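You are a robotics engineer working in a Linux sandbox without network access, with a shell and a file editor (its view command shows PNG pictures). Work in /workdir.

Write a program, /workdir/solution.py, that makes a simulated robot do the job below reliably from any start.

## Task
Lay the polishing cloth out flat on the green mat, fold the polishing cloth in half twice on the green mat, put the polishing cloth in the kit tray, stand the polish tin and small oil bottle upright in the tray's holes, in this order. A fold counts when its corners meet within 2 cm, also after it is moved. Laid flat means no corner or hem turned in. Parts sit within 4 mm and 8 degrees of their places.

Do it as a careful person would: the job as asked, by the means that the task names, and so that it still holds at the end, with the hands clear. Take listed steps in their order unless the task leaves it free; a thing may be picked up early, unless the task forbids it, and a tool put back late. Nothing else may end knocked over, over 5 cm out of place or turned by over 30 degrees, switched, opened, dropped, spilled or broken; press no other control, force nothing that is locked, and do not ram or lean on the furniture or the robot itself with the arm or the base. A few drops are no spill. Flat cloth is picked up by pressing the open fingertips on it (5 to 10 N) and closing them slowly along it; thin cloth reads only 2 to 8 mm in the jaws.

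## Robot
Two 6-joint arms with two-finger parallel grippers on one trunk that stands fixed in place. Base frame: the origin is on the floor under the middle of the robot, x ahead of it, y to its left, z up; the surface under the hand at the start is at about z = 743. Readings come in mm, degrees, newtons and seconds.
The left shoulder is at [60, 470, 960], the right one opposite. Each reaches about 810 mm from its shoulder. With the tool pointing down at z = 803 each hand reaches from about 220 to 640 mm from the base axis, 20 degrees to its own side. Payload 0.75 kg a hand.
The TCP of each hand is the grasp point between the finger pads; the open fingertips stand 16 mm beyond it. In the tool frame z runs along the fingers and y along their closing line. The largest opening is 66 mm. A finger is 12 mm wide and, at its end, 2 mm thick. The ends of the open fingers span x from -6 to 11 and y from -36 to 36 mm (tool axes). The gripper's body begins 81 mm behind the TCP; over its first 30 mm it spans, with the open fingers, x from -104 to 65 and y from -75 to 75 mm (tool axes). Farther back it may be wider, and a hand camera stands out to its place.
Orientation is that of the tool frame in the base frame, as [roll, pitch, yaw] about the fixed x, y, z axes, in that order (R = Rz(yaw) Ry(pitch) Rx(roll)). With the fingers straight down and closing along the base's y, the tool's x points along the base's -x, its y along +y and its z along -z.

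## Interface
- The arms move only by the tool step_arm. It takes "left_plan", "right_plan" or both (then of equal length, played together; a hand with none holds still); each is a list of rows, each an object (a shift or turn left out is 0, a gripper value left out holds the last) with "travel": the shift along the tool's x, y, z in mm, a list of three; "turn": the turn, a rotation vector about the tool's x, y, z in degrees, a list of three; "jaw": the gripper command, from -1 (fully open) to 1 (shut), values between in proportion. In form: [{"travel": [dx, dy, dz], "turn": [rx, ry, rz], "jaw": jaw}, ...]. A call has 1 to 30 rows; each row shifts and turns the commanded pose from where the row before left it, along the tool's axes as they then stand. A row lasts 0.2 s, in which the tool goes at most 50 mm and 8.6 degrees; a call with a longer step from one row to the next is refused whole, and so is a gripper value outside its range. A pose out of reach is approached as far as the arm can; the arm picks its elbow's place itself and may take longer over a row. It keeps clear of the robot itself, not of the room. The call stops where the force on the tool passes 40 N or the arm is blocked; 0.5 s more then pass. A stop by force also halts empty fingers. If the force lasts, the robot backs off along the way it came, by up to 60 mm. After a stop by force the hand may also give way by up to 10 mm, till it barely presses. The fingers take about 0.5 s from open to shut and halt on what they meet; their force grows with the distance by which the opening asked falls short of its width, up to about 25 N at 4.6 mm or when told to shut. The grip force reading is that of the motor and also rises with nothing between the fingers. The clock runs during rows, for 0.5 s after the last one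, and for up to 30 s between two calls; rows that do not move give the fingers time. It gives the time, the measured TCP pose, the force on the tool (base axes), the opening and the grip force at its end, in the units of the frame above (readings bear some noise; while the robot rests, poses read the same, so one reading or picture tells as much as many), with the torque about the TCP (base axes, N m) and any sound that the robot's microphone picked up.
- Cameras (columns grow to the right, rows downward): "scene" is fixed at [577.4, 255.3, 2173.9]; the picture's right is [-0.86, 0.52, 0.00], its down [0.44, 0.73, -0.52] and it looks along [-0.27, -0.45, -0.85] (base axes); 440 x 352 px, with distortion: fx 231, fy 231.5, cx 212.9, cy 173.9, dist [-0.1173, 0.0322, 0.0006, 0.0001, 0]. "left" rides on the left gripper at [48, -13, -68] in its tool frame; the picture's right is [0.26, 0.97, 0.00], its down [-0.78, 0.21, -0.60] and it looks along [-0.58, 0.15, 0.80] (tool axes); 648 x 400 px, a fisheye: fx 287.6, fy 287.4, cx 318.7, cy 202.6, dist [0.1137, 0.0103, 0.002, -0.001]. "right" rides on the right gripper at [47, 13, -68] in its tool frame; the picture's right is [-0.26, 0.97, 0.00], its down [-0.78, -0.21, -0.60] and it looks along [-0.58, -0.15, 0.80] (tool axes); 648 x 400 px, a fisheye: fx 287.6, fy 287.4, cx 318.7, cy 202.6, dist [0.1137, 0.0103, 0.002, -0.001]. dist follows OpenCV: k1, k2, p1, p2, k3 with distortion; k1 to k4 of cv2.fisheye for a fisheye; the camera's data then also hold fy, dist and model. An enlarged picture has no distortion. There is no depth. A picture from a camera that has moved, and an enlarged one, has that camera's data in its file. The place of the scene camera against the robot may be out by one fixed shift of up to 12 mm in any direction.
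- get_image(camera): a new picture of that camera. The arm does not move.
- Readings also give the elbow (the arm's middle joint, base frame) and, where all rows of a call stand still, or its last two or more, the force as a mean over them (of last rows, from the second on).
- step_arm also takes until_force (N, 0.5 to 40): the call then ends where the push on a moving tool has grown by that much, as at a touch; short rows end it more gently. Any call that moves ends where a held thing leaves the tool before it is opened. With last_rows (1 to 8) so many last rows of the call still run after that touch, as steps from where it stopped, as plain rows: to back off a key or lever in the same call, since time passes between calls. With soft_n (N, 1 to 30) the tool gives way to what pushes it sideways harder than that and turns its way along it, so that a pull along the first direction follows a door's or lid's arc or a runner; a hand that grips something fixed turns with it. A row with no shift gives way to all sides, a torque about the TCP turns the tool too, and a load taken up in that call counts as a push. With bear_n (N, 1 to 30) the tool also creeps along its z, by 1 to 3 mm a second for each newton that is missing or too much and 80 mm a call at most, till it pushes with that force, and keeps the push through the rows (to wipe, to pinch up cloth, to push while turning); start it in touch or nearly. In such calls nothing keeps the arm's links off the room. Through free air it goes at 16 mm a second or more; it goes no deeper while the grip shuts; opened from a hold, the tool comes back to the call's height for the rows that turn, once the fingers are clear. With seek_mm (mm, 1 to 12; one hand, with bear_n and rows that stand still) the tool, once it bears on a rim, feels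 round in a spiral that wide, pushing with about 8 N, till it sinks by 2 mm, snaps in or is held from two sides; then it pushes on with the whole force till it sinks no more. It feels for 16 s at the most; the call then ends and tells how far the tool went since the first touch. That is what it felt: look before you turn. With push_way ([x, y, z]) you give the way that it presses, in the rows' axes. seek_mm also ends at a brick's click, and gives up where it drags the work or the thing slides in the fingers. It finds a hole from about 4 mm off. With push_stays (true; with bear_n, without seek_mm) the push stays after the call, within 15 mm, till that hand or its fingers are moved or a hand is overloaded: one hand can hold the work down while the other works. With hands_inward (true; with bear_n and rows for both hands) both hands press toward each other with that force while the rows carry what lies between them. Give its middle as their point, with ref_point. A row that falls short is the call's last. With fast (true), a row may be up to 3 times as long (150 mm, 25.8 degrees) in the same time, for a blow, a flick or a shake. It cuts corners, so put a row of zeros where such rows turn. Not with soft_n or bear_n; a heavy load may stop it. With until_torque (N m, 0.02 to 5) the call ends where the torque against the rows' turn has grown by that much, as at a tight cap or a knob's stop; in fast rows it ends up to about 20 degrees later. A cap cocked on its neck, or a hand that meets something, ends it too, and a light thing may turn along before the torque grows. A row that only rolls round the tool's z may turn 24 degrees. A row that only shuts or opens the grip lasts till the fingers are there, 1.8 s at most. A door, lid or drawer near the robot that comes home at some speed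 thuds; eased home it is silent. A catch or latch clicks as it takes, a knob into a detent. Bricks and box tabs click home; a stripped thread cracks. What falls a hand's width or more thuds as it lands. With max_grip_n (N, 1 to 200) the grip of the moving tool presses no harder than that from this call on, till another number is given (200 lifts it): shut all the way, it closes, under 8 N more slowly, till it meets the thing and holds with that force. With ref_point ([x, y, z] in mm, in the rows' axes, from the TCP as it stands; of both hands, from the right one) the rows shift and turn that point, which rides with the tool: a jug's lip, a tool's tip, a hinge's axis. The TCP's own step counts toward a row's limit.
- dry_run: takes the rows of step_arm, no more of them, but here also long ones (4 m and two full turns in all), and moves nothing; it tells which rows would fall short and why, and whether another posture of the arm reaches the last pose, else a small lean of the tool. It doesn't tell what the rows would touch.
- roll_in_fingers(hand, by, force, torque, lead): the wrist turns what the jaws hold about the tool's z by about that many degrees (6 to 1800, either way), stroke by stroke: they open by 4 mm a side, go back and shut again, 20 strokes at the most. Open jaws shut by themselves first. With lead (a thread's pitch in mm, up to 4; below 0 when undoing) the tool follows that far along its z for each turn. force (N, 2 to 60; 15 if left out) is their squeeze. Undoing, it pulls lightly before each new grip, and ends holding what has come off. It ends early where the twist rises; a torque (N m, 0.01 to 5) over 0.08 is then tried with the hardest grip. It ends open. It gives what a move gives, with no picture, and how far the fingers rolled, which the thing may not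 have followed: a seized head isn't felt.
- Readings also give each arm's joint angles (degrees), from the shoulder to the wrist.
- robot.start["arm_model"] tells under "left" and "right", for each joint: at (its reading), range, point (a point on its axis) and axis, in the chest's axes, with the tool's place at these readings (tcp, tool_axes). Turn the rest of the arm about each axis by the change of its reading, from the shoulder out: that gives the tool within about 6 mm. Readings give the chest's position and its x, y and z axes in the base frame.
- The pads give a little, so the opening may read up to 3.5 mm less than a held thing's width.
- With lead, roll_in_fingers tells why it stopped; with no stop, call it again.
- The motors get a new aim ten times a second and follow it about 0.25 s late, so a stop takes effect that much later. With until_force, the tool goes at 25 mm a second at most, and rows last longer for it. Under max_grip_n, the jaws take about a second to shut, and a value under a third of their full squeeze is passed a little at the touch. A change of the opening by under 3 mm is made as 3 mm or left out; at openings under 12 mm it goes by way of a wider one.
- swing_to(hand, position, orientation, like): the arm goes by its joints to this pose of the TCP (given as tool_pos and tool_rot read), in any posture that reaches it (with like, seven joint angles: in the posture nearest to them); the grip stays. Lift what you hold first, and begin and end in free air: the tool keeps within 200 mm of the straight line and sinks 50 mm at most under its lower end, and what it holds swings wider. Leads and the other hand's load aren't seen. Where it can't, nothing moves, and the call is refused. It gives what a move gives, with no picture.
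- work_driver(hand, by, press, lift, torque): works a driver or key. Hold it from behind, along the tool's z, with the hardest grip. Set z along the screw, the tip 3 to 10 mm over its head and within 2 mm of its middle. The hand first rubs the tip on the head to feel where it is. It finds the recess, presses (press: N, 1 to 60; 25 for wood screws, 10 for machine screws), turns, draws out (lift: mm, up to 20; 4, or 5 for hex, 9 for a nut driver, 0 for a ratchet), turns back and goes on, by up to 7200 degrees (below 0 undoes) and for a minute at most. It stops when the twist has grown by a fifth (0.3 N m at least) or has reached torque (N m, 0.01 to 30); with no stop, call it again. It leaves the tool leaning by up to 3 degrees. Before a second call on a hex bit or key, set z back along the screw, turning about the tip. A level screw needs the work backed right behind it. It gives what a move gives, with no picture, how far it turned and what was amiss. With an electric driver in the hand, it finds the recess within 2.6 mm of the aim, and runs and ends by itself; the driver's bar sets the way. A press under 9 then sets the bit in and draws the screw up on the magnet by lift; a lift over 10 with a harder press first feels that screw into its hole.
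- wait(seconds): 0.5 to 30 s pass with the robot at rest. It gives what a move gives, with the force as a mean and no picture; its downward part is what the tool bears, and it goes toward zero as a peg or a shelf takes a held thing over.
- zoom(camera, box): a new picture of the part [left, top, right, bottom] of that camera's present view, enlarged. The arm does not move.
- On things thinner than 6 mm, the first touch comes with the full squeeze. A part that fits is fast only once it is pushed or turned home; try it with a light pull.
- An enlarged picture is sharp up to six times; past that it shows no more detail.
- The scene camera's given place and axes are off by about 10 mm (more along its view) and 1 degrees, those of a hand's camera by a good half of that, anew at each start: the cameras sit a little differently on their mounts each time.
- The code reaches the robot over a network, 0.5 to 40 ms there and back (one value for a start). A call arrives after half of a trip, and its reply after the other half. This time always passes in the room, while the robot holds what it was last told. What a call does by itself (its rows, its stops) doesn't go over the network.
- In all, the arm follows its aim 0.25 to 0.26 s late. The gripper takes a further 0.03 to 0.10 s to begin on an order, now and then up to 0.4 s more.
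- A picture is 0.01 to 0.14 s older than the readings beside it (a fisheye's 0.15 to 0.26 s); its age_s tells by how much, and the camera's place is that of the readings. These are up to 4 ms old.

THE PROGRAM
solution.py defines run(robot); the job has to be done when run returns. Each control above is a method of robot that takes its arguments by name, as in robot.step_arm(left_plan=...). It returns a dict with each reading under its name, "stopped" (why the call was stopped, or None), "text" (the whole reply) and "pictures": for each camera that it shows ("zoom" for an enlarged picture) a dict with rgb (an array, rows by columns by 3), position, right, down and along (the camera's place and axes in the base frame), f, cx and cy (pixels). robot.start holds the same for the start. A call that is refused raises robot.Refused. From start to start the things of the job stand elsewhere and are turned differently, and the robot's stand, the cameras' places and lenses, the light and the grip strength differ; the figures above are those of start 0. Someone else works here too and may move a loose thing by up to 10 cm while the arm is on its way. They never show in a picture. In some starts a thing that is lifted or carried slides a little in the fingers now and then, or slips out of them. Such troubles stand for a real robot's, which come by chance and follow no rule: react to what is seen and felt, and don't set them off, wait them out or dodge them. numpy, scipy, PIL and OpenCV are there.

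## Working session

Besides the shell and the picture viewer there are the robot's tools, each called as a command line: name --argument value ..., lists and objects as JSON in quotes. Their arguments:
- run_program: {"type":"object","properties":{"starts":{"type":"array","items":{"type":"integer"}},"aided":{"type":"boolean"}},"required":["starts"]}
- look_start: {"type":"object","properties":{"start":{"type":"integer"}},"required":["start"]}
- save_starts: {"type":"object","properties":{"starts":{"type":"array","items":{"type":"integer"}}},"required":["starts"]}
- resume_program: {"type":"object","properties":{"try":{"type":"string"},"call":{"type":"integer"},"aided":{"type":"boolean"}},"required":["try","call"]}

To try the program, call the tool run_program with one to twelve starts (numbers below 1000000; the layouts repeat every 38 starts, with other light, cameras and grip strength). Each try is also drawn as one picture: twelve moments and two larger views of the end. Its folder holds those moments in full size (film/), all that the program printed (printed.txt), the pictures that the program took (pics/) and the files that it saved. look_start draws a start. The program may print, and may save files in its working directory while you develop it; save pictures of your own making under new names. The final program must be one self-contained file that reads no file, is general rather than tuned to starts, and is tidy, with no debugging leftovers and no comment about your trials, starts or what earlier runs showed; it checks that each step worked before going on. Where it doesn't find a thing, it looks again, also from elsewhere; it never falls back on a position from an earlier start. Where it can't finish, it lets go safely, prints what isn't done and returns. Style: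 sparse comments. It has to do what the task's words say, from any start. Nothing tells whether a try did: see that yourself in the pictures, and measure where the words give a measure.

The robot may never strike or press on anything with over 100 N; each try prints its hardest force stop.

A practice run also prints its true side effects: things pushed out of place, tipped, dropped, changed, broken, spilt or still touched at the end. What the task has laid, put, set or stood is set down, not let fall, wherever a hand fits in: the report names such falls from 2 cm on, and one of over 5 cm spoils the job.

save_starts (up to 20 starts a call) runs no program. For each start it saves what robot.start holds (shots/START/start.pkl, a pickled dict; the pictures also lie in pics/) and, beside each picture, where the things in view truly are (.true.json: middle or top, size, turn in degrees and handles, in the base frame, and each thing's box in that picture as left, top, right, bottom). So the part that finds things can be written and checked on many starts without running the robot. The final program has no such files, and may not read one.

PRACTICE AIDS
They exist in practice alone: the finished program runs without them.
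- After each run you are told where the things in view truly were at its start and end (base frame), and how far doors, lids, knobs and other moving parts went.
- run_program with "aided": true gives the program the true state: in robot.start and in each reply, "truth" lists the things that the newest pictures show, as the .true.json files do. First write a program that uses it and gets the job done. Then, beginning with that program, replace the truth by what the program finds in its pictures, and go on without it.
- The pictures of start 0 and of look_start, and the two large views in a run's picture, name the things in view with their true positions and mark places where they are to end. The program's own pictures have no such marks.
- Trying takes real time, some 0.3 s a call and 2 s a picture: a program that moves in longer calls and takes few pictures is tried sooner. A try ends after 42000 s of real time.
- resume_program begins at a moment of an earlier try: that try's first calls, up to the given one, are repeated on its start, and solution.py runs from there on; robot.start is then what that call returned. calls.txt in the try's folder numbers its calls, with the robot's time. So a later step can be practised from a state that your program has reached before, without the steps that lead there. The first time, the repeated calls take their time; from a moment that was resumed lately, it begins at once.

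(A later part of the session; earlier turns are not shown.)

```bash
cd /workdir && sed -n 286,308p src/f_cloth.py && cat src/d_rig.py src/i_job.py
```

```text
        for spots in views:
            first, last, length, worth = spots.runs()
            ease = {hand: spots.fresh(shunned) * np.interp(norm(spots.points - arm.root), [590, 660, 715], [1, 0.85, 0])
                    for hand, arm in self.arms.items()}
            for sense, ends in ((1, (first, last)), (-1, (last, first)))[int(flip):]:
                turns = wrap(90 - bearing(spots.points[ends[0]] - spots.points[ends[1]]))
                score = worth * ease["left"][ends[0]] * ease["right"][ends[1]] * np.interp(np.abs(turns), [0, 95, 120], [1, 0.85, 0])
                for _ in range(5):
                    k = np.argmax(score)
                    holds = {hand: spots.hold(i[k], sense * SIDE[hand]) for hand, i in zip(HANDS, ends)}
                    choices.append((score[k], sense, holds, length[k]))
                    score = score * (np.abs(first - first[k]) + np.abs(last - last[k]) > 8)
        return [choice[1:] for choice in sorted(choices, key=lambda choice: -choice[0]) if choice[0] > 0.02]

    def hem_pinch(self, choices, bite):
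        """The pinch of the first stretch of hem that is within reach, how the hands sit on it, and its length."""
        for sense, holds, length in choices:
            edges, ways = ({hand: hold[k] for hand, hold in holds.items()} for k in (0, 1))
            yaws = {hand: bearing(sense * perp(ways[hand][0])) for hand in HANDS}
            cost, poses = self.best_option({
                hand: (edges[hand] + [bite.depth, self.EAR][:len(ways[hand])] @ ways[hand], ways[hand][0], wrap(90 - yaw))
                for hand, yaw in yaws.items()})
            if cost < 2.5:
# ---------------------------------------------------------------- moving and looking

class Rig:
    """Both arms and their cameras."""

    # the upper front edge of the robot's plate, and the upper front left corner of its trunk
    PLATE_EDGE = np.array([186.0, 0.0, 838.0])
    TRUNK_CORNER = np.array([108.0, 100.0, 1500.0])
    LEANS = np.moveaxis(np.mgrid[-90:91:6.0, -90:91:6.0], 0, -1)

    def __init__(self, robot):
        self.robot = robot
        self.arms = {hand: Arm(hand, robot.start) for hand in HANDS}
        self.lenses = {hand: Lens(robot.start["pictures"][hand]) for hand in HANDS}
        self.calibration = Calibration(self.arms)
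        self.casts = {}
        self.things = {}
        self.anchored = set()
        self.at_rest = True

    @property
    def front(self):
        """The spot before the robot where both hands work best."""
        return (self.arms["left"].root + self.arms["right"].root) / 2 + [370, 0]

    def nearer(self, point):
        return min(HANDS, key=lambda hand: norm(self.arms[hand].root - point[:2]))

    @contextlib.contextmanager
    def touching(self, name):
        """Lets the hands come close to this thing for a while."""
        thing = self.things.pop(name)
        try:
            yield
        finally:
            self.things[name] = thing

    def send(self, joints, gaps=None, **options):
        """Plays rows of joint commands; tells why the robot stopped short of their end, if it did."""
        paths = {hand: np.vstack([self.arms[hand].command, rows]) for hand, rows in joints.items()}
        parts = np.ceil(leg_lengths({hand: self.arms[hand].tool(path) for hand, path in paths.items()}, 48, 8.2))
        marks = np.concatenate([[0], *(row + np.arange(1, count + 1) / count for row, count in enumerate(parts))])
        plans = {}
        for hand, path in paths.items():
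            tools = self.arms[hand].tool(np.transpose([np.interp(marks, np.arange(len(path)), q) for q in path.T]))
            plans[hand] = [{"travel": step[:3, 3].round(6).tolist(), "turn": vec_rot(step[:3, :3]).round(6).tolist()}
                           for step in np.linalg.inv(tools[:-1]) @ tools[1:]]
            if gaps and hand in gaps:
                openings = np.atleast_1d(gaps[hand])
                for row, gap in zip(plans[hand], np.interp(marks[1:] - 1, np.arange(len(openings)), openings)):
                    row["jaw"] = float(1 - 2 * gap / FULL_GAP)
            self.arms[hand].command = path[-1]
        for first in range(0, len(marks) - 1, 30):
            reply = self.read(self.robot.step_arm(
                **{hand + "_plan": plan[first:first + 30] for hand, plan in plans.items()}, **options))
            if reply["stopped"] or "out of reach" in reply["text"]:
                self.anchor(joints)
                return reply["stopped"] or "out of reach"
        return ""

    def read(self, reply, at_rest=False):
        self.at_rest = at_rest
        for arm in self.arms.values():
            arm.read(reply)
        return reply

    def pause(self, seconds):
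        self.read(self.robot.wait(seconds=seconds), at_rest=True)

    def anchor(self, hands):
        """Holds the hands where they are, by a command that does not build on the ones before."""
        self.anchored.update(hands)
        for hand in hands:
            arm = self.arms[hand]
            arm.goal, arm.lead = arm.joints.copy(), np.zeros(6)
            arm.command = arm.aim(arm.goal, 0)
            tool = arm.tool(arm.command)
            angles = Rotation.from_matrix(tool[:3, :3]).as_euler("xyz", degrees=True)
            with contextlib.suppress(self.robot.Refused):
                self.read(self.robot.swing_to(hand=hand, position=tool[:3, 3].tolist(),
                                              orientation=angles.tolist(), like=arm.posture))

    def follow(self, joints, gaps=None, press=0.0):
        """Follows joint paths; gaps and press may change from row to row."""
        return self.send({hand: [self.arms[hand].aim(*row) for row in zip(path, np.broadcast_to(press, len(path)))]
                          for hand, path in joints.items()}, gaps)

    def jaws(self, hands, gaps, press=0.0):
        """Takes the jaws through these gaps, with the hands standing still."""
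        return self.follow({hand: [self.arms[hand].goal] * len(gaps) for hand in hands}, dict.fromkeys(hands, gaps), press)

    def bear(self, hands, press):
        """Presses down where the hands stand."""
        self.follow({hand: [self.arms[hand].goal] * 2 for hand in hands}, press=[press / 2, press])

    def room(self, hand, joints):
        """Clearance of an arm from the bench, the robot's own plate and the things about."""
        arm = self.arms[hand]
        balls = arm.balls(joints)
        plate = apply(arm.base, self.PLATE_EDGE)
        gaps = [balls[..., 2:, 2] - arm.RADII[2:], norm(np.maximum((balls - plate)[..., ::2], 0)) - arm.RADII]
        trunk = (arm.base[:2, 3], self.TRUNK_CORNER[:2], self.TRUNK_CORNER[2] + arm.base[2, 3])
        for centre, half, top in (trunk, *self.things.values()):
            outside = np.concatenate([np.abs(balls[..., :2] - centre) - half, balls[..., 2:] - top], -1)
            gaps.append(norm(np.maximum(outside, 0)) - arm.RADII)
        return np.concatenate(gaps, -1).min(-1)

    def apart(self, joints):
        """Clearance between the arms; one that is not named stands still."""
        left, right = (arm.balls(joints.get(hand, arm.goal)) for hand, arm in self.arms.items())
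        radii = Arm.RADII + Arm.BERTHS
        return (norm(left[..., :, None, :] - right[..., None, :, :]) - radii - radii[:, None]).min((-1, -2))

    def feasible(self, poses, slack=0.0):
        """Which of the hands' poses are within reach and clear of everything."""
        joints = {hand: self.arms[hand].solve(T) for hand, T in poses.items()}
        ok = self.apart(joints) > 10 - 5 * slack
        for hand, T in poses.items():
            ok = ok & (self.arms[hand].margin(T) > -slack) & (self.room(hand, joints[hand]) > 6 - 3 * slack)
        return ok

    def clear_above(self, hand, poses):
        """Which poses the hand can go straight down to, with the other one at rest."""
        away = {OTHER[hand]: self.arms[OTHER[hand]].home}
        return np.all([self.feasible({hand: shifted(poses, z * UP), **away}) for z in (-2, 65)], 0)

    def move(self, ways, speed=150.0, gaps=None, rest=0, ease=False, close=False):
        """Moves the hands together along straight lines through their lists of poses.

        A close move is a short one that is meant to come near things."""
        ways = {hand: [self.arms[hand].target, *np.reshape(way, (-1, 4, 4))] for hand, way in ways.items()}
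        times = np.r_[0, np.cumsum(leg_lengths(ways, 0.2 * speed, 6))]
        count = int(np.ceil(times[-1])) + 3 * ease
        pace = np.minimum(np.minimum(np.arange(count), np.arange(count)[::-1]) + 1, 4 if ease else 1)
        ticks = np.r_[np.cumsum(pace) / pace.sum(), np.ones(rest)] * times[-1]
        poses = {hand: along(way, np.interp(ticks, times, np.arange(len(times)))) for hand, way in ways.items()}
        if not close and not self.feasible({hand: T[min(2, count - 1):] for hand, T in poses.items()}, slack=3).all():
            raise Failure("a move was out of reach or in the way of something")
        stop = self.follow({hand: self.arms[hand].solve(T) for hand, T in poses.items()}, gaps)
        if not stop:
            self.recover(hand for hand in ways if self.arms[hand].target[2, 3] > 14)
        return stop

    def recover(self, hands):
        """An anchor on the mat may leave the command some way off; in free air that shows and is made good."""
        for hand in self.anchored.intersection(hands):
            arm = self.arms[hand]
            self.anchored.remove(hand)
            if (arm.pose - arm.target)[2, 3] > 5:
                arm.command = arm.command + arm.joints - arm.goal

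    def settle(self, hand, pose, tolerance):
        """Comes down to a pose aslant, so that the joints' friction repeats, till the hand is there."""
        arm = self.arms[hand]
        for _ in range(4):
            self.move({hand: [shifted(pose, at(6 * heading(arm.outward(pose[:3, 3]) + 90), 14)), pose]}, 45, close=True)
            self.trim([hand])
            if norm((arm.pose - pose)[:2, 3]) < tolerance:
                return

    def seek(self, hand):
        """Lets the robot feel for a hole with what the hand holds."""
        self.send({hand: [self.arms[hand].command] * 3}, bear_n=6, seek_mm=5)
        self.anchor([hand])

    def strains(self, hand, ideal, partner=None):
        """Costs of a grid of leans from an ideal pose, and the grid's two axes.

        With the other hand's fingertips at partner, leaning about the line to it is cheap."""
        arm, point = self.arms[hand], ideal[:3, 3]
        line = heading(arm.outward(point)) if partner is None else (partner - point)[:2]
        axes = unit([at(line, 0), at(perp(line), 0)])
        poses = frame(point, rot_vec(self.LEANS.reshape(-1, 2) @ axes) @ ideal[:3, :3])
        joints = arm.solve(poses)
        if partner is None:
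            spare = self.apart({hand: joints}) - 20
        else:
            spare = norm(line) / 2 - 7 - ((arm.balls(joints) - point) @ axes[0] + arm.RADII)[:, :len(arm.BALLS)].max(1)
        short = np.maximum([4 - arm.margin(poses, roll=False), 6 - self.room(hand, joints) / 2, -spare / 2], 0).sum(0)
        costs = norm(self.LEANS / [70, 70 if partner is None else 40]) ** 2
        return costs + 0.3 * short.reshape(costs.shape) ** 2, axes

    def leaning(self, hand, ideals, partners):
        """Poses near the ideal ones that lean smoothly, and no more than reach and room need."""
        costs, axes = zip(*(self.strains(hand, T, partner) for T, partner in zip(ideals, partners)))
        size = len(self.LEANS)
        totals = [(norm(self.LEANS) / 16) ** 2 + costs[0]]
        steps = -(norm(self.LEANS[size // 2 - 2:size // 2 + 3, size // 2 - 2:size // 2 + 3]) / 16) ** 2
        for cost in costs[1:]:
            totals.append(ndimage.grey_erosion(totals[-1], structure=steps, mode="nearest") + cost)
        leans = []
        for total in totals[::-1]:
            step = (norm(self.LEANS - leans[-1]) / 16) ** 2 if leans else 0
            leans.append(self.LEANS.reshape(-1, 2)[np.argmin(total + step)])
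        leans = ndimage.gaussian_filter1d(leans[::-1], 0.7, axis=0, mode="nearest")
        poses = frame(ideals[:, :3, 3], rot_vec(np.einsum("ni,nij->nj", leans, axes)) @ ideals[:, :3, :3])
        return self.arms[hand].within_limits(poses)

    def steer(self, ways):
        """Close-set poses along lists of ideal poses, leant to stay within reach."""
        ways = {hand: [self.arms[hand].target, *np.reshape(way, (-1, 4, 4))] for hand, way in ways.items()}
        counts = np.ceil(leg_lengths(ways, 22, 8))
        marks = np.concatenate([leg + np.arange(1, count + 1) / count for leg, count in enumerate(counts)])
        ideals = {hand: along(way, marks) for hand, way in ways.items()}
        return {hand: self.leaning(hand, T, ideals[OTHER[hand]][:, :3, 3] if len(ways) == 2 else [None] * len(T))
                for hand, T in ideals.items()}

    def route(self, stages):
        """Joint paths through these stages, or None if they come too near something."""
        here = {hand: arm.goal for hand, arm in self.arms.items()}
        legs = []
        for stage in stages:
            count = 1
            for hand, end in stage.items():
                tools = self.arms[hand].chain(np.linspace(here[hand], end, 21))
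                steps = np.linalg.inv(tools[:-1]) @ tools[1:]
                count = max(count, norm(steps[:, :3, 3]).max() / 1.9, norm(vec_rot(steps[:, :3, :3])).max() / 0.31)
            ticks = np.cumsum(np.r_[0, np.ones(int(count + 0.4)), 0.5, 0.15])[:, None]
            legs.append({hand: q + (stage.get(hand, q) - q) * ticks / ticks[-1] for hand, q in here.items()})
            here.update(stage)
        moving = {hand for stage in stages for hand in stage}
        joints = {hand: np.vstack([legs[0][hand][:1], *(leg[hand][1:] for leg in legs)]) for hand in moving}
        checks = [(self.apart(joints), 25)]
        for hand, path in joints.items():
            checks += [(self.room(hand, path), 25), (self.arms[hand].place(path)[:, 2, 3], 100)]
        if any(gaps.min() < min(wanted, gaps[0] - 5, max(gaps[-1] - 5, 0)) for gaps, wanted in checks):
            return None
        return {hand: path[1:] for hand, path in joints.items()}

    def swing(self, poses, gaps=None, spare=1):
        """Moves the hands through free air by their joints, by a detour if need be."""
        ends = {hand: self.arms[hand].solve(pose) for hand, pose in poses.items()}
        homes = {hand: self.arms[hand].solve(self.arms[hand].home) for hand in poses}
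        singly = [{hand: end} for hand, end in ends.items()]
        plans = [[ends], singly, singly[::-1]]
        for share in (0.15, 0.3, 0.6, 1.0):
            plans.append([{hand: share * homes[hand] + (1 - share) * (self.arms[hand].goal + end) / 2
                           for hand, end in ends.items()}, ends])
        for order in itertools.permutations(poses):
            backs = [{hand: np.r_[self.arms[hand].goal[0], homes[hand][1:5], self.arms[hand].goal[5]]} for hand in order]
            fronts = {hand: np.r_[end[0], homes[hand][1:5], end[5]] for hand, end in ends.items()}
            plans.append([*backs, fronts, *singly])
        for detours in np.random.default_rng(0).normal([0, -15, 10, 0, 0, 0], [12, 10, 20, 10, 10, 30], (80, 2, 6)):
            plans.append([{hand: np.clip(end + detour, self.arms[hand].low, self.arms[hand].high)
                           for (hand, end), detour in zip(ends.items(), detours)}, ends])
        for stages in plans:
            joints = self.route(stages)
            if joints:
                if not self.follow(joints, gaps):
                    return self.trim(joints, 0.5)
                if spare:
                    return self.swing(poses, gaps, spare - 1)
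                raise Failure("an arm was stopped on its way")
        raise Failure("no clear way for the arms")

    def withdraw(self, hands=HANDS):
        """Raises the hands and takes them to their places of rest."""
        low = {hand: self.arms[hand] for hand in hands if self.arms[hand].target[2, 3] < 60}
        if low:
            self.move(self.steer({hand: shifted(arm.target, UP * (70 - arm.target[2, 3])) for hand, arm in low.items()}), close=True)
        away = {hand: self.arms[hand].home for hand in hands if not np.allclose(self.arms[hand].target, self.arms[hand].home, atol=1)}
        if away:
            self.swing(away)

    def trim(self, hands, share=1.0):
        """After a move in free air, makes up for what the hands fell short by."""
        for hand in hands:
            arm = self.arms[hand]
            arm.bias = np.clip(arm.bias + share * (arm.goal - arm.joints), -1.5, 1.5)

    def look(self, hand, learn=True):
        """A picture from a hand; where the mat is in it, the calibration learns from it."""
        arm = self.arms[hand]
        if not self.at_rest:
            self.pause(0.5)
        picture = self.robot.get_image(camera=hand)["pictures"][hand]
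        view = View(picture, arm.pose @ arm.eye, self.casts.get(hand))
        known = len(self.calibration.shots[hand])
        found = learn and fit_grid(view, *((15, 5) if known < 4 else (4, 1)))
        if not found:
            return view
        pose, covariance = found
        self.casts[hand] = view.cast
        shifts = fit_cells(view, pose, 300 if known < 1 else 60)
        strays = norm(shifts + pose[:2, 3] - view.pose[:2, 3])
        if len(shifts) == 1 and known < 4 or len(shifts) and known >= 3 and strays.min() < 7:
            view.pose = shifted(pose, at(shifts[np.argmin(strays)], 0))
            self.calibration.add(hand, view.pose, covariance)
            self.calibration.fit()
        return view

    def zoom(self, hand, view, points):
        """An enlarged picture of the part of a view, just taken, that holds these points."""
        pixels = view.project(points)
        low, high = np.maximum(pixels.min(0), 0), np.minimum(pixels.max(0), view.lens.size)
        if (high - low).min() < 10:
            return view
        picture = self.robot.zoom(camera=hand, box=[int(x) for x in (*low, *high)])["pictures"]["zoom"]
        return View(picture, view.pose, view.cast)

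    def viewpoint(self, hand, point, distance, yaw, slant, row=85):
        """Hand pose that shows the point in this picture row, looking along yaw at this slant."""
        arm, lens = self.arms[hand], self.lenses[hand]
        ray = arm.eye[:3, :3] @ lens.rays([lens.centre[0], row])
        right = unit(arm.eye[:3, 0] - ray * (ray @ arm.eye[:3, 0]))
        sight = hand_pose(point, yaw, slant)[..., :3, :3]
        R = sight @ np.array([np.cross(right, ray), right, ray])
        return frame(point - distance * sight[..., 2] - R @ arm.eye[:3, 3], R)

    def hidden(self, hand, poses, points, joints):
        """For each pose, the share of the points that its camera misses, with the other arm at joints."""
        arm, other, lens = self.arms[hand], self.arms[OTHER[hand]], self.lenses[hand]
        points = np.vstack([points, 0.4 * (points + np.roll(points, 1, 0)) + 0.2 * points.mean(0)])
        eyes = (poses @ arm.eye)[:, None, :3, 3]
        sights = unit(points - eyes)
        rays = sights @ poses[:, :3, :3]
        outside = (np.abs(lens.pixels(rays @ arm.eye[:3, :3]) - lens.size / 2) > lens.size / 2 - 6).any(-1)
        jaws = arm.eye[:3, 3] + rays * ((np.sign(rays[..., 1:2]) * 32 - arm.eye[1, 3]) / rays[..., 1:2])
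        fingers = (jaws[..., 2] < 3) & (np.abs(jaws[..., 0]) < 12 - 0.25 * jaws[..., 2])
        plate = apply(arm.base, self.PLATE_EDGE) - eyes
        ledge = sights[..., 0] * plate[..., 2] / sights[..., 2] < plate[..., 0]
        limbs = (norm(np.cross(other.balls(joints) - eyes[:, :, None], sights[:, :, None])) < other.RADII).any(-1)
        return (outside | fingers | ledge | limbs).mean(1)

    def lookout(self, hand, points, slant=0.0, turn=0.0, partner=None):
        """A near pose from which the hand sees the points at about this slant and turn, with the other hand at partner."""
        arm, other = self.arms[hand], self.arms[OTHER[hand]]
        centre = (points.min(0) + points.max(0)) / 2
        turns, slants, distances = (a.ravel() for a in np.mgrid[-45:46:15, 16:65:6, 220:561:40])
        poses = np.vstack([self.viewpoint(hand, centre, distances[:, None], arm.outward(centre) + turns, slants, row)
                           for row in (90, 115, 140)])
        cost = np.tile(np.abs(slants - slant) + 0.3 * np.abs(turns - turn) + distances / 10, 3)
        partner = other.target if partner is None else partner
        joints = {hand: arm.solve(poses), other.hand: other.solve(partner)}
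        ok = (arm.margin(poses) > 1) & (self.room(hand, joints[hand]) > 25) & (self.apart(joints) > 35)
        if not ok.any():
            return None
        return poses[ok][np.argmin(cost[ok] + 250 * self.hidden(hand, poses[ok], points, joints[other.hand]))]

    def inspect(self, hand, points, slant=0.0, turn=0.0):
        """Takes a hand to where it sees the points; returns an enlarged view of them, or None."""
        pose = self.lookout(hand, points, slant, turn)
        if pose is None:
            return None
        self.swing({hand: pose}, {hand: FULL_GAP})
        return self.zoom(hand, self.look(hand), np.vstack([ring_of(p, 20, z) for p in points for z in (0, 60)]))

    def calibrate(self):
        """Looks at the mat from a spread of postures."""
        # x and y of the point looked at, distance, turn from the arm's direction, slant
        stations = [(0, 60, 450, 0, 22), (-40, 120, 380, 50, 15), (40, 130, 380, -45, 20),
                    (-120, 170, 260, 85, 15), (60, 180, 260, 0, 35), (-130, 170, 240, -70, 15),
                    (-140, 170, 230, 0, -12), (-60, 100, 420, 20, 10), (0, 150, 330, -20, 30),
                    (-100, 150, 300, 40, 25), (-80, 140, 300, -50, 5)]
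        for x, y, distance, turn, slant in stations:
            poses = {}
            for hand, arm in self.arms.items():
                point = np.array([x, SIDE[hand] * y, 0.0])
                options = self.viewpoint(hand, point, distance, arm.outward(point) + SIDE[hand] * turn,
                                         slant + np.arange(0, 30, 5))
                options = options[(arm.margin(options) > 0) & (self.room(hand, arm.solve(options)) > 15)]
                if len(options) and len(self.calibration.shots[hand]) < 7:
                    poses[hand] = options[0]
            if len(poses) == 2 and not self.feasible(poses):
                hand = min(HANDS, key=lambda h: -len(self.calibration.shots[h]))
                poses[hand] = self.arms[hand].home
            if poses and self.feasible(poses):
                self.swing(poses, dict.fromkeys(poses, FULL_GAP))
                for hand in poses:
                    self.look(hand)
        if min(len(shots) for shots in self.calibration.shots.values()) < 4:
            raise Failure("the green mat was not found")
# ---------------------------------------------------------------- the job

ROUNDS = 8


def stow_cloth(cloth, kit):
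    """Spreads, folds and packs the cloth, and begins anew whenever a check fails."""

    def fold_and_pack(patch, limit):
        patch = cloth.fold_twice(patch, limit)
        kit.locate_tray()
        cloth.pack(patch, kit.tray)
        cloth.check_packed(kit.tray, limit)

    # the corners' distance is seen to a few millimetres, and later rounds get the benefit of that doubt
    for limit in np.linspace(20, 23, ROUNDS):
        cloth.unpack(kit.tray)
        if cloth.attempt(fold_and_pack, cloth.spread(), limit):
            return
    raise Failure("the polishing cloth would not stay neatly folded")


def run(robot):
    rig = Rig(robot)
    open_steps = ["fold the polishing cloth and put it in the tray", *(f"stand the {part.name} in its hole" for part in PARTS)]
    try:
        rig.calibrate()
        kit = KitWork(rig)
        kit.locate(*PARTS)
        kit.locate_tray()
        stow_cloth(ClothWork(rig), kit)
        open_steps.pop(0)
        for part in PARTS:
            kit.stow(part)
            open_steps.pop(0)
    except (Failure, robot.Refused) as failure:
        print(f"Stopped: {failure}. Not done: {'; '.join(open_steps)}.")
    with contextlib.suppress(Failure, robot.Refused):
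        rig.withdraw()
```

```bash
cd /workdir && cat dev/e55.py dev/x53.py; echo ------; cat dev/t104.py; echo -----; cat dev/e59.py; echo ----; cat dev/ed.py; cat dev/off.py
```

```text
def pack_rec(W,P,tray):
    f=W.folds[1]; _p,_r=W.pinch,W.release
    def p(poses,edges,ways,bite):
        _p(poses,edges,ways,bite); rec(W,W.L,'lift',f.turn); print(gaps_()); h='right'; W.rig.zoom(h,W.rig.look(h,False),ring_of(W.arms[h].pose[:3,3],45,15))
    def r(*a): _r(*a); rec(W,W.L,'tray',90)
    _b=W.rig.bear
    def b(*a): _b(*a); h='right'; T=W.arms[h].pose; pass
    W.pinch,W.release,W.rig.bear=p,r,b
    try: W.pack(P,tray)
    finally: del W.pinch,W.release,W.rig.bear
PLAN={}
@guarded
def run(robot):
    global SNAP,ALL_LAYERS
    SNAP=False; ALL_LAYERS=Bite(*PLAN.get(run_no(),ALL_LAYERS)); print(ALL_LAYERS)
    rig=resume(robot); W=ClothWork(rig); W.L=SPY.extra['L']; P=SPY.extra['P']; f=W.folds[1]; tray=SPY.extra['tray']
    rec(W,W.L,'end',f.turn)
    pack_rec(W,P,tray); W.in_tray(tray)
def profile(W,P,tag=''):
    rig=W.rig; far=HANDS[int(W.side>0)]; rig.withdraw([OTHER[far]])
    c,ways=P.open_corner(heading(0),W.side); e=c-75*ways[0]
    for slant in (72,66,60):
        v=peek(rig,far,e,bearing(-ways[1]),slant,170,90)
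        if v:
            u=v.project(np.array([at(c+25*ways[0],0),at(c-175*ways[0],0),at(e,45),at(e+15*ways[1],0)])); a=np.maximum(u.min(0),0).astype(int); b=u.max(0).astype(int)
            cv2.imwrite('peek%s.png'%tag,v.rgb[a[1]:b[1],a[0]:b[0],::-1]); return
def fm(v): return ' '.join('%3d'%round(x) for x in v)
def flat_layers(W,F):
    far=np.argsort(F[:,0])[2:]; near=np.argsort(F[:,0])[:2]; A,B=far[np.argsort(-F[far,1])],near[np.argsort(-F[near,1])]; i=int(W.side>0); return [A[i],B[i],B[1-i],A[1-i]]
def rec(W,L,tag,turn):
    rig=W.rig; SPY.get_image(camera='scene'); D=SPY.truth()[L]; M=norm(D[:,None]-D).max(); z=D[:,2].copy(); D=D-rig.arms[HANDS[int(W.side>0)]].pose[:3,3]; a=D[:,:2]@heading(turn); b=-W.side*(D[:,:2]@heading(turn+90))
    if tag!='hang': a-=a.mean(); b-=b.mean()
    else: z=-D[:,2]
    s='%-5s %s | %s | %s M%.0f %s'%(tag,fm(a),fm(b),fm(z),M,gaps_() if tag=='hang' else ''); LOUD and print(s); log("REC",s)
LOUD=True
------
from t42 import *
seen=set()
for s in range(38):
    rig=ideal(s)
    if not rig or tuple(rig.mat) in seen: continue
    seen.add(tuple(rig.mat)); W=ClothWork(fake(rig)); o=[]
    _p,_r=W.pinch,W.release
    W.pinch=lambda P,*a,**k:(o.append(('P',[yt(T)[1:] for h,T in P.items()])),_p(P,*a,**k))[1]
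    W.release=lambda H,*a:(o.append(('R',[lean(rig.arms[h].target) for h in H])),_r(H,*a)); W.survey=lambda:None
    try:
        W.find_edge=lambda h,g,w:g; rig.look=rig.pause=lambda *a,**k:None
        W.lay_fold(W.take_crease(patch(W.place,[163,163]),W.folds[0]),W.folds[0]); rig.withdraw()
        g=W.take_crease(patch(W.folds[0].centre,[81,163]),W.folds[1]); W.lay_fold(g,W.folds[1]); rig.withdraw()
    except Failure as e: o.append(e)
    L=np.array(rig.log); print(s,rig.mat[:2].astype(int),(W.folds[0].centre+rig.mat[:2]).astype(int),str(o).translate(str.maketrans('','',"(),'")),'ap%.0f j2 %.1f'%(L[:,0].min(),L[:,1].max()))
-----
LOUD=False; ST={}
_run=run; _ri=Rig.__init__; _sp,_lf,_cp,_pk,_di,_lt=ClothWork.spread,ClothWork.lay_fold,ClothWork.check_packed,ClothWork.pack,Patch.disorder,KitWork.locate_tray
def ri(s,r): _ri(s,r); SPY.rig=s
def aided(): return 'truth' in SPY.start
def sp(s):
    log('SPREAD'); P=_sp(s)
    if aided(): s.L=flat_layers(s,SPY.truth())
    checkpoint(s.rig,'flat',P=P,**ST); return P
def lf(s,g,f):
    P=_lf(s,g,f); tag='packet' if f.turn else 'strip'
    if aided(): rec(s,s.L,tag,f.turn)
    checkpoint(s.rig,tag,P=P,L=getattr(s,'L',None),**ST); return P
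def pk(s,*a): return _pk(s,*a)
def cp(s,*a):
    if aided(): rec(s,s.L,'tray',90)
    try: _cp(s,*a)
    finally: checkpoint(s.rig,'packed',P=LASTP[0],**ST)
LASTP=[None]
def di(s,way,sides,bend=None):
    LASTP[0]=s; r=_di(s,way,sides,bend); log('disorder','%.0f V%.0f'%(r,max(s.mismatch(way,k,bend) for k in sides)),s.sides.round(),s.blunt.round()); return r
def lt(s): _lt(s); ST['tray']=s.tray
Rig.__init__=ri; ClothWork.spread,ClothWork.lay_fold,ClothWork.check_packed,ClothWork.pack,Patch.disorder,KitWork.locate_tray=sp,lf,cp,pk,di,lt
_print=print
def print(*a,**k):
    if k: return _print(*a,**k)
    log('PRINT',*a); str(a[0]).startswith('Trying') or _print(*a)
_sv=ClothWork.survey
def sv(s):
    if SPY.n>LIMIT and traceback.extract_stack()[-2].name=='spread': raise Failure('enough')
    return _sv(s)
ClothWork.survey=sv
LIMIT=330; CYCLES=1
_ci=ClothWork.__init__
def ci(s,rig):
    _ci(s,rig); v=[-35,-20][RNG.integers(2)]; s.folds=(s.folds[0],s.folds[1]._replace(pitch=v,leeway=7)); log('variant',-v)
ClothWork.__init__=ci
ROUNDS=CYCLES
KitWork.stow=lambda *a:None
@guarded
def run(robot):
    global SNAP,SPY,RNG
    SNAP=False; SPY=Spy(robot); RNG=np.random.default_rng(int(robot.start['left_tool_pos'][0]*10)); _run(SPY); log('END')
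----
def rep(f,old,new,n=1):
    f='/workdir/'+f; s=open(f).read(); assert s.count(old)>=1,('missing',old[:60]); assert n is None or s.count(old)==n,('many',old[:60]); open(f,'w').write(s.replace(old,new))
def cut(f,a,b,new):
    f='/workdir/'+f; s=open(f).read(); i=s.index(a); j=s.index(b,i+1) if b else len(s); open(f,'w').write(s[:i]+new+s[j:])
def add(f,new): open('/workdir/'+f,'a').write(new)
import sys,glob,pickle,os,time
sys.path.insert(0,'/workdir'); sys.path.insert(0,'/workdir/dev')
from full import *
from mont import mont
np.set_printoptions(precision=2,suppress=True,linewidth=190)
def load(f):
    f=f[:-4]; d=pickle.load(open(f+'.pkl','rb')); p=dict(d['p']); p['rgb']=cv2.imread(f+'.png')[...,::-1].copy()
    v=View(p,d['pose'],d['cast']); v.meta=d; v.name=f.split('/')[-3].replace('start','')+'/'+f.split('/')[-1]; return v
def meta(f): return pickle.load(open(f[:-4]+'.pkl','rb'))
def files(pat,kind=None,fn=None):
    return [f for f in sorted(glob.glob('/workdir/runs/'+pat+'/v/*.pkl')) if (kind is None or meta(f)['kind']==kind) and (fn is None or fn in meta(f)['stack'])]
def truth(v,name='polishing cloth',key='own_corners'):
    for t in v.meta['truth'] or []:
        if t['name']==name and key in t:
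            x=np.array(t[key]); return x-v.meta['mat'] if x.ndim and x.shape[-1]==3 else x
def line(im,v,a,b,col,n=60):
    for u in v.project(np.linspace(a,b,n)): cv2.circle(im,(int(u[0]),int(u[1])),1,col,-1)
def show(ims,cols,w,h,labels=None,name='a'): cv2.imwrite('/workdir/pics/%s.png'%name,mont(ims,cols,w,h,labels))
def sends(run):
    f=open('/workdir/runs/%s/send.pkl'%run,'rb'); o=[]
    while 1:
        try: o.append(pickle.load(f))
        except EOFError: return o
import types,full
_m=types.ModuleType('devmod'); sys.modules['devmod']=_m; _m.__dict__.update(full.__dict__)
def rig_of(run,k=-1):
    f=sorted(glob.glob('/workdir/runs/%s/ck_*.pkl'%run),key=lambda f:int(f.split('_')[-1][:-4]))[k]
    r=Rig.__new__(Rig); r.__dict__.update(pickle.load(open(f,'rb'))[0])
    for a in r.arms.values():
        if not hasattr(a,'low'): a.low=np.maximum(a.limits[:,0]+4,[-120,-30,32,-100,14,-168]); a.high=np.minimum(a.limits[:,1]-2,[120,70,165,100,124,168])
    return r
def yt(T): return int(bearing(-T[:2,0])),int(np.degrees(np.arccos(-T[2,2])))
import json
def ideal(s):
    st=pickle.load(open('/workdir/shots/%d/start.pkl'%s,'rb')); rig=Rig(types.SimpleNamespace(start=st)); T={}
    for f in glob.glob('/workdir/shots/%d/pics/*.true.json'%s):
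        for t in json.load(open(f))['things']: T.setdefault(t['name'],{}).update(t)
    if 'green mat' not in T: return None
    mat=np.array(T['green mat']['top']); rig.mat=mat
    for a in rig.arms.values(): a.base=frame(-mat); a.goal=a.solve(a.home)
    for n in('polish tin','small oil bottle'):
        if n in T: t=T[n]; rig.things[n]=((np.array(t['centre'])-mat)[:2],np.array(t['size'][:2])/2,t['foot_top_z'][1]-743)
    rig.things['tray']=(np.array([-40,-385.]),np.array([155,116.]),27); return rig
```

```bash
cd /workdir && sed -n 222,250p src/f_cloth.py; cat dev/t42.py; cat dev/hook.py
```

```text
            poses = {hand: T[done:] for hand, T in poses.items()}
        if stop or not self.holding(ways):
            raise Failure("the cloth slipped, or an arm was stopped")

    def attempt(self, step, *arguments):
        """Runs a step and leaves the hands free, whatever comes of it; tells whether it worked."""
        try:
            step(*arguments)
            return True
        except Failure as failure:
            print("Trying again:", failure)
            return False
        finally:
            self.let_down()

    def let_down(self):
        """Draws what the hands still hold out on the mat, and frees them."""
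        holders = [hand for hand in HANDS if self.holding([hand])]
        shut = [hand for hand in HANDS if hand not in holders and self.arms[hand].gap < 15]
        if shut:
            self.rig.jaws(shut, [HEM.gap])
        if holders:
            self.rig.withdraw([hand for hand in HANDS if hand not in holders])
            points = np.array([self.arms[hand].target[:3, 3] for hand in holders])
            middle = points.mean(0)
            end = self.place + [np.ptp(points[:, 0]) / 2 - 90, 170 * np.mean([SIDE[hand] for hand in holders])]
            shift = at((end - middle[:2]) * min(middle[2] / 250, 1), 15 - middle[2])
            with contextlib.suppress(Failure):
                self.carry({hand: shifted(self.arms[hand].target, shift) for hand in holders}, 120)
# kinematic dry test of the folds on all layouts
from off import *
def fake(rig):
    rig.log=[]
    def send(joints,gaps=None,**k):
        J={h:np.array(r) for h,r in joints.items()}
        rig.log.append((rig.apart(J).min(),max((q[:,1]-rig.arms[h].high[1]-2).max() for h,q in J.items())))
        for h,r in joints.items():
            a=rig.arms[h]; a.command=r[-1]; a.joints=a.goal.copy()
            if gaps and h in gaps: a.gap=max(2,np.ravel(gaps[h])[-1])
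        return ""
    rig.send=send; return rig
def patch(c,half,turn=0):
    P=Patch.__new__(Patch); P.corners=c+np.array([[-1,-1],[1,-1],[1,1],[-1,1]])*half@rot_z(turn)[:2,:2].T; P.centre=np.array(c); P.sides=norm(np.roll(P.corners,-1,0)-P.corners); P.middles=(P.corners+np.roll(P.corners,-1,0))/2; return P
def lean(T): return (-T[:2,2]*57).round().astype(int).tolist()
if __name__=='__main__':
  seen=set()
  for s in range(38):
    rig=ideal(s)
    if not rig or tuple(rig.mat) in seen: continue
    seen.add(tuple(rig.mat)); W=ClothWork(fake(rig)); o=[]
    _p,_r=W.pinch,W.release
    W.pinch=lambda P,*a,**k:(o.append(('P',[(int(norm(T[:2,3]-rig.arms[h].root)),*yt(T)) for h,T in P.items()])),_p(P,*a,**k))[1]
    W.release=lambda H,*a:(o.append(('R',[lean(rig.arms[h].target) for h in H])),_r(H,*a))
    try:
        W.find_edge=lambda h,g,w:g; W.lifts_stack=lambda *a:True; rig.look=lambda *a,**k:None; full.ClothMap=lambda *a:None; full.fit_end=lambda S,m,o,w:(m,o)
        o.append(W.fold(patch(W.place,[163,163]),0)); rig.withdraw()
        o.append(W.fold(patch(W.extent.mean(0)[:2],[81,163]),1,['right'])); rig.withdraw()
        o.append(W.pack(patch(W.extent.mean(0)[:2],[81,81]),frame([-40,-385,0])))
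    except Failure as e: o.append(e)
    L=np.array(rig.log); print(s,rig.mat[:2].astype(int),str(o).translate(str.maketrans('','',"(),'")),'ap%.0f j2 %.1f'%(L[:,0].min(),L[:,1].max()))

# ======== development hooks (never part of the final program)
import pickle, time, os, sys, traceback
np.set_printoptions(precision=1,suppress=True,linewidth=200)
class Spy:
    def __init__(s,robot):
        s.r=robot; s.start=robot.start; s.Refused=robot.Refused; s.last=dict(robot.start); s.n=0; s.f=open('log.txt','w'); s.t0=time.time(); s.rig=None; s.mat=None
        os.makedirs('v',exist_ok=True); s.note_truth(robot.start)
    def note_truth(s,r):
        for t in r.get('truth',[]):
            if t['name']=='green mat': s.mat=np.array(t['top'])
            if t['name']=='kit tray' and 'top' in t and s.mat is None: s.mat=np.array(t['top'])+[79,385,-2]
    def __getattr__(s,name):
        def f(**k):
            try: r=getattr(s.r,name)(**k)
            except s.Refused as e: s.log('STOP refused',name,e); raise
            s.n+=1; s.last.update(r); s.note_truth(r)
            if name in('get_image','zoom'): s.pic=list(r['pictures'].values())[0]
            if r.get('stopped'): s.log('STOP',name,r['stopped'][:60])
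            if 'out of reach' in r.get('text',''): s.log('STOP short',r['text'].split('out of reach')[1][30:130])
            return r
        return f
    def log(s,*a): print('[%d t%.0f r%.0f]'%(s.n,s.last.get('clock',0),time.time()-s.t0),*a,file=s.f,flush=True)
    def truth(s,name='polishing cloth',key='own_corners'):
        for t in s.last.get('truth',[]):
            if t['name']==name and key in t:
                v=np.array(t[key]); return v-s.mat if v.ndim and v.shape[-1]==3 and key!='size' else v
SPY=None
def log(*a): SPY.log(*a)
def _dump(kind,hand,view):
    p={k:v for k,v in SPY.pic.items() if k!='rgb'}
    cv2.imwrite('v/%04d_%s.png'%(SPY.n,hand),view.rgb[...,::-1])
    pickle.dump(dict(p=p,pose=view.pose,cast=view.cast,hand=hand,kind=kind,truth=SPY.last.get('truth'),mat=SPY.mat,arms={h:(a.pose,a.gap,a.eye) for h,a in SPY.rig.arms.items()},stack=[f.name for f in traceback.extract_stack()[-7:-2]]),open('v/%04d_%s.pkl'%(SPY.n,hand),'wb'))
_look,_zoom=Rig.look,Rig.zoom
def look_(self,hand,*a,**k):
    arm=self.arms[hand]; before=arm.pose@arm.eye; n=len(self.calibration.shots[hand]); tip=np.linalg.inv(arm.eye)
    v=_look(self,hand,*a,**k); _dump('look',hand,v)
    d=((v.pose-before)@tip)[:3,3]
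    if VERB or norm(d)>3 and n>6: log('look',hand,'learnt' if len(self.calibration.shots[hand])>n else 'NOT learnt',d)
    return v
def zoom_(self,hand,*a,**k):
    v=_zoom(self,hand,*a,**k); _dump('zoom',hand,v); return v
Rig.look,Rig.zoom=look_,zoom_
VERB=False
def checkpoint(rig,tag,**extra):
    d={k:v for k,v in rig.__dict__.items() if k!='robot'}
    if tag=='packed': extra.pop('P',None)
    pickle.dump((d,SPY.n,SPY.mat,SPY.start,extra),open('ck_%d.pkl'%SPY.n,'wb')); log('CHECKPOINT',tag)
def begin(robot,ck=None):
    global SPY
    SPY=Spy(robot)
    if ck is None: rig=Rig(SPY); extra={}
    else:
        d,SPY.n,SPY.mat,SPY.start,extra=_Un(open('/workdir/runs/'+ck,'rb')).load()
        rig=Rig.__new__(Rig); rig.__dict__.update(d); rig.robot=SPY; rig.anchored=set()
        for a in rig.arms.values():
            if not hasattr(a,'posture'): a.posture=list(robot.start.get(a.hand+'_joint angles',SPY.start[a.hand+'_joint angles']))
            if not hasattr(a,'low'): a.low=np.maximum(a.limits[:,0]+4,[-120,-30,32,-100,14,-168]); a.high=np.minimum(a.limits[:,1]-2,[120,70,165,100,124,168])
            if not hasattr(a,'bias'): a.bias=np.zeros(6); a.command=a.command-a.SAG*a.burden(a.goal); a.lead=np.sign(a.lead)
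    SPY.rig=rig; SPY.extra=extra
    return rig
class _Un(pickle.Unpickler):
    def find_class(s,m,n): return globals()[n] if n in globals() and isinstance(globals()[n],type) and not m.startswith(('numpy','scipy')) else super().find_class(m,n)
import types as _t
_m=_t.ModuleType('devmod'); sys.modules['devmod']=_m
for _k,_v in list(globals().items()):
    if isinstance(_v,type) and _v.__module__==Rig.__module__ and _v is not Rig: _v.__module__='devmod'; setattr(_m,_k,_v)
Rig.__module__='devmod'; _m.Rig=Rig
def snap(tag='',c=(0,0,60),half=(270,270,80)):
    """scene zoom for my own eyes"""
    p=SPY.start['pictures']['scene']; T=SPY.rig.arms['left'].base@camera_frame(p)
    u=Lens(p).pixels(apply(np.linalg.inv(T),np.array(c)+np.array(list(itertools.product((-1,1),repeat=3)))*half))
    m=u.mean(0); u=m+(u-m)*.72
    r=SPY.zoom(camera='scene',box=[int(x) for x in (*np.maximum(u.min(0),0),*np.minimum(u.max(0),[440,352]))])
    os.makedirs('s',exist_ok=True); cv2.imwrite('s/%04d_%s.png'%(SPY.n,tag),r['pictures']['zoom']['rgb'][...,::-1])
    t=SPY.truth()
    log('snap',tag,None if t is None else t.astype(int).tolist(),SPY.truth(key='lies_open'),'gaps',[a.gap for a in SPY.rig.arms.values()])
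def true_things(rig):
    for t in SPY.start.get('truth',[]):
        if 'foot_top_z' in t and t['name'] in('polish tin','small oil bottle'): rig.things[t['name']]=((np.array(t['centre'])-SPY.mat)[:2],np.array(t['size'][:2])/2,t['foot_top_z'][1]-743)
    rig.things['tray']=(np.array([-40,-385.]),np.array([143,104.]),27)
def guarded(f):
    def run(robot):
        try: f(robot)
        except Exception as e:
            open('log.txt','a').write('[0 t0 r0] '+traceback.format_exc()); sys.stdout.write('EXC '+repr(e)[:200]+'\n')
    return run
def traced(cls,name,fmt=None):
    f=getattr(cls,name)
    def g(self,*a,**k):
        r=f(self,*a,**k); log('fold' if name[:4]=='fold' else name,fmt(self,r,*a) if fmt else r); return r
    setattr(cls,name,g)
def gaps_(): return [a.gap for a in SPY.rig.arms.values()]
def yt(T): return T[:3,3].astype(int).tolist(),int(bearing(-T[:2,0])),int(np.degrees(np.arccos(-T[2,2])))
traced(ClothWork,'pinch',lambda s,r,P,*a:(r,gaps_(),[(h[0],*yt(T)) for h,T in P.items()],'W'+''.join(str(len(w)) for w in a[1].values())))
traced(ClothWork,'lay_out',lambda s,r,*a:(r,int(a[-1]),int(s.bar[4]),gaps_()))
traced(ClothWork,'trail')
traced(Rig,'jaws',lambda s,r,H,*a:[(h[0],(s.arms[h].pose-s.arms[h].target)[:3,3],s.arms[h].force.round(),s.arms[h].gap,SPY.last[h+'_grip_force']) for h in H])
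def ps(P): return 'u%.2f'%P.unevenness,P.sides.round(),'b',P.blunt.round(),'r%.0f s%.0f a%.2f k%.0f'%(P.ragged,P.stray,P.area/CLOTH**2,P.skew),(P.hemmed*100).round()
_send=Rig.send
def send_(self,joints,*a,**k):
    r=_send(self,joints,*a,**k)
    with open('send.pkl','ab') as f:
        for h in joints:
            m=self.arms[h]; pickle.dump(dict(n=SPY.n,h=h,cmd=m.command,q=m.joints,goal=m.goal,lead=m.lead,F=m.force,gap=m.gap,T=m.target,P=m.pose,stop=r,rows=np.array(joints[h]),by=[x.name for x in traceback.extract_stack()[-7:-1]]),f)
    return r
Rig.send=send_
_pi=Patch.__init__
def pi_(s,*a,**k): _pi(s,*a,**k); t=SPY.truth(); s.sheets[0].view.rgb.shape[:2]!=(400,648) and log('patch',*ps(s),None if t is None else t.astype(int).tolist(),SPY.truth(key='lies_open'))
Patch.__init__=pi_
_rel=ClothWork.release
def rel_(s,hands,*a,**k):
    if SNAP:
        for h in hands: s.rig.look(h,False)
    return _rel(s,hands,*a,**k)
ClothWork.release=rel_; SNAP=True
_feas=Rig.feasible
def feas_(s,poses,slack=0.0):
    ok=_feas(s,poses,slack)
    if slack and not np.all(ok):
        J={h:s.arms[h].solve(T) for h,T in poses.items()}; i=np.argmin(ok)
        log('INFEASIBLE rows',np.flatnonzero(~ok),'of',len(ok),'apart %.0f'%s.apart(J).min(),[(h,T[i,:3,3],J[h][i],'m%.0f r%.0f'%(s.arms[h].margin(T).min(),s.room(h,J[h]).min())) for h,T in poses.items()])
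    return ok
Rig.feasible=feas_
_cl=climb; QS=[0]
def climb(*a): r=_cl(*a); QS.append(round(float(r[1]),2)); return r
def tf(part):
    t=SPY.truth(part.name,'centre'); return None if t is None else (t-[0,0,part.height/2],SPY.truth(part.name,'tilt'))
traced(Part,'find',lambda s,r,*a:(s.name,r,QS[-1],tf(s)))
_ft=fit_tray
def fit_tray(*a): r=_ft(*a); log('tray',r[0][:2,3],'%.1f q%.2f'%(bearing(r[0][:2,0]),r[1])); return r
traced(Rig,'settle',lambda s,r,h,T,*a:(s.arms[h].pose-T)[:3,3])
traced(Rig,'seek',lambda s,r,h:(s.arms[h].pose[:3,3],SPY.last['text'][:300]))
for _n in('grasp','carry','set_down','insert'): traced(KitWork,_n,lambda s,r,h,*a:(h,r,s.arms[h].gap,s.arms[h].pose[:3,3],s.arms[h].force))
traced(KitWork,'seated')
traced(ClothWork,'find_edge',lambda s,r,h,g,*w:(h,r-g)); traced(ClothWork,'pack',lambda s,r,*a:r)
traced(ClothWork,'unpack'); traced(ClothWork,'stroke')
import glob
def run_no(): return max(int(os.path.basename(d)[:3]) for d in glob.glob('/workdir/runs/[0-9]*') if os.path.exists(d+'/film.png'))+1
def peek(rig,hand,point,yaw,slant,dist=200,half=45):
    arm=rig.arms[hand]; point=at(point,3)
    for dy in (0,10,-10,20,-20,30,-30):
        for row in (90,60,120):
            T=rig.viewpoint(hand,point,dist,yaw+dy,slant,row)
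            if rig.feasible({hand:T}) and T[2,3]>28:
                rig.swing({hand:T},{hand:FULL_GAP}); return rig.zoom(hand,rig.look(hand),np.vstack([ring_of(point,half,z) for z in(0,15)]))
    log('nopeek',yaw,slant)
_pause=Rig.pause
def pause_(s,t):
    _pause(s,t)
    if t==1.0 and 'truth' in SPY.start:
        SPY.get_image(camera='scene'); C=SPY.truth(); l,r=(a.pose[:3,3] for a in s.arms.values()); b=unit((l-r)[:2])
        if C is not None: C=C-(l+r)/2; log('hang',np.c_[C[:,:2]@-perp(b),C[:,:2]@b,C[:,2]].round().astype(int).tolist(),'dz %.0f'%(l-r)[2],gaps_())
Rig.pause=pause_
def rebuild(robot,s):
    global SPY
    SPY=Spy(robot); SPY.start=pickle.load(open('/workdir/shots/%d/start.pkl'%s,'rb')); rig=SPY.rig=Rig(SPY); SPY.get_image(camera='scene'); rig.pause(.5); rig.anchor(HANDS)
    c=rig.calibration; c.state[:2]=(-SPY.mat[:2]-c.STAND[:2])/300; c.assign(c.state); rig.calibrate(); K=KitWork(rig); K.locate(TIN,BOTTLE); K.locate_tray(); return rig
_bo=ClothMap.border
def bo_(s,p,i,r):
    v=_bo(s,p,i,r)
    if r==40: log('shorts',None if v is None else round(3.5-v,1))
    return v
ClothMap.border=bo_
def resume(robot,pat='1[0-9][0-9]'):
    import re
    best=[]
    for f in glob.glob('/workdir/runs/%s_*/log.txt'%pat):
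        for l in open(f):
            m=re.match(r'\[(\d+) t(\d+) r\d+\] CHECKPOINT',l)
            if m and abs(int(m[2])-robot.start['clock'])<3 and os.path.exists(f[:-7]+'ck_%s.pkl'%m[1]):
                ck='%s/ck_%s.pkl'%(f.split('/')[-2],m[1]); d=_Un(open('/workdir/runs/'+ck,'rb')).load()[0]
                best.append((sum(np.abs(np.array(a.posture)-robot.start[h+'_joint angles']).sum() for h,a in d['arms'].items()) if 'left_joint angles' in robot.start else abs(int(m[2])-robot.start['clock']),ck))
    rig=begin(robot,min(best)[1]); log('RESUMED',min(best)); SPY.ck=min(best)[1]; SPY.get_image(camera='scene'); log('patch',SPY.truth().astype(int).tolist()); return rig
def mis(strip=False):
    C=SPY.truth(); C=C[:,:2] if strip else C; d=np.sort(norm(C[:,None]-C),1); return d[:,1].max() if strip else d.max()
def note(tag): SPY.get_image(camera='scene'); log('at_'+tag,SPY.truth().tolist())
```

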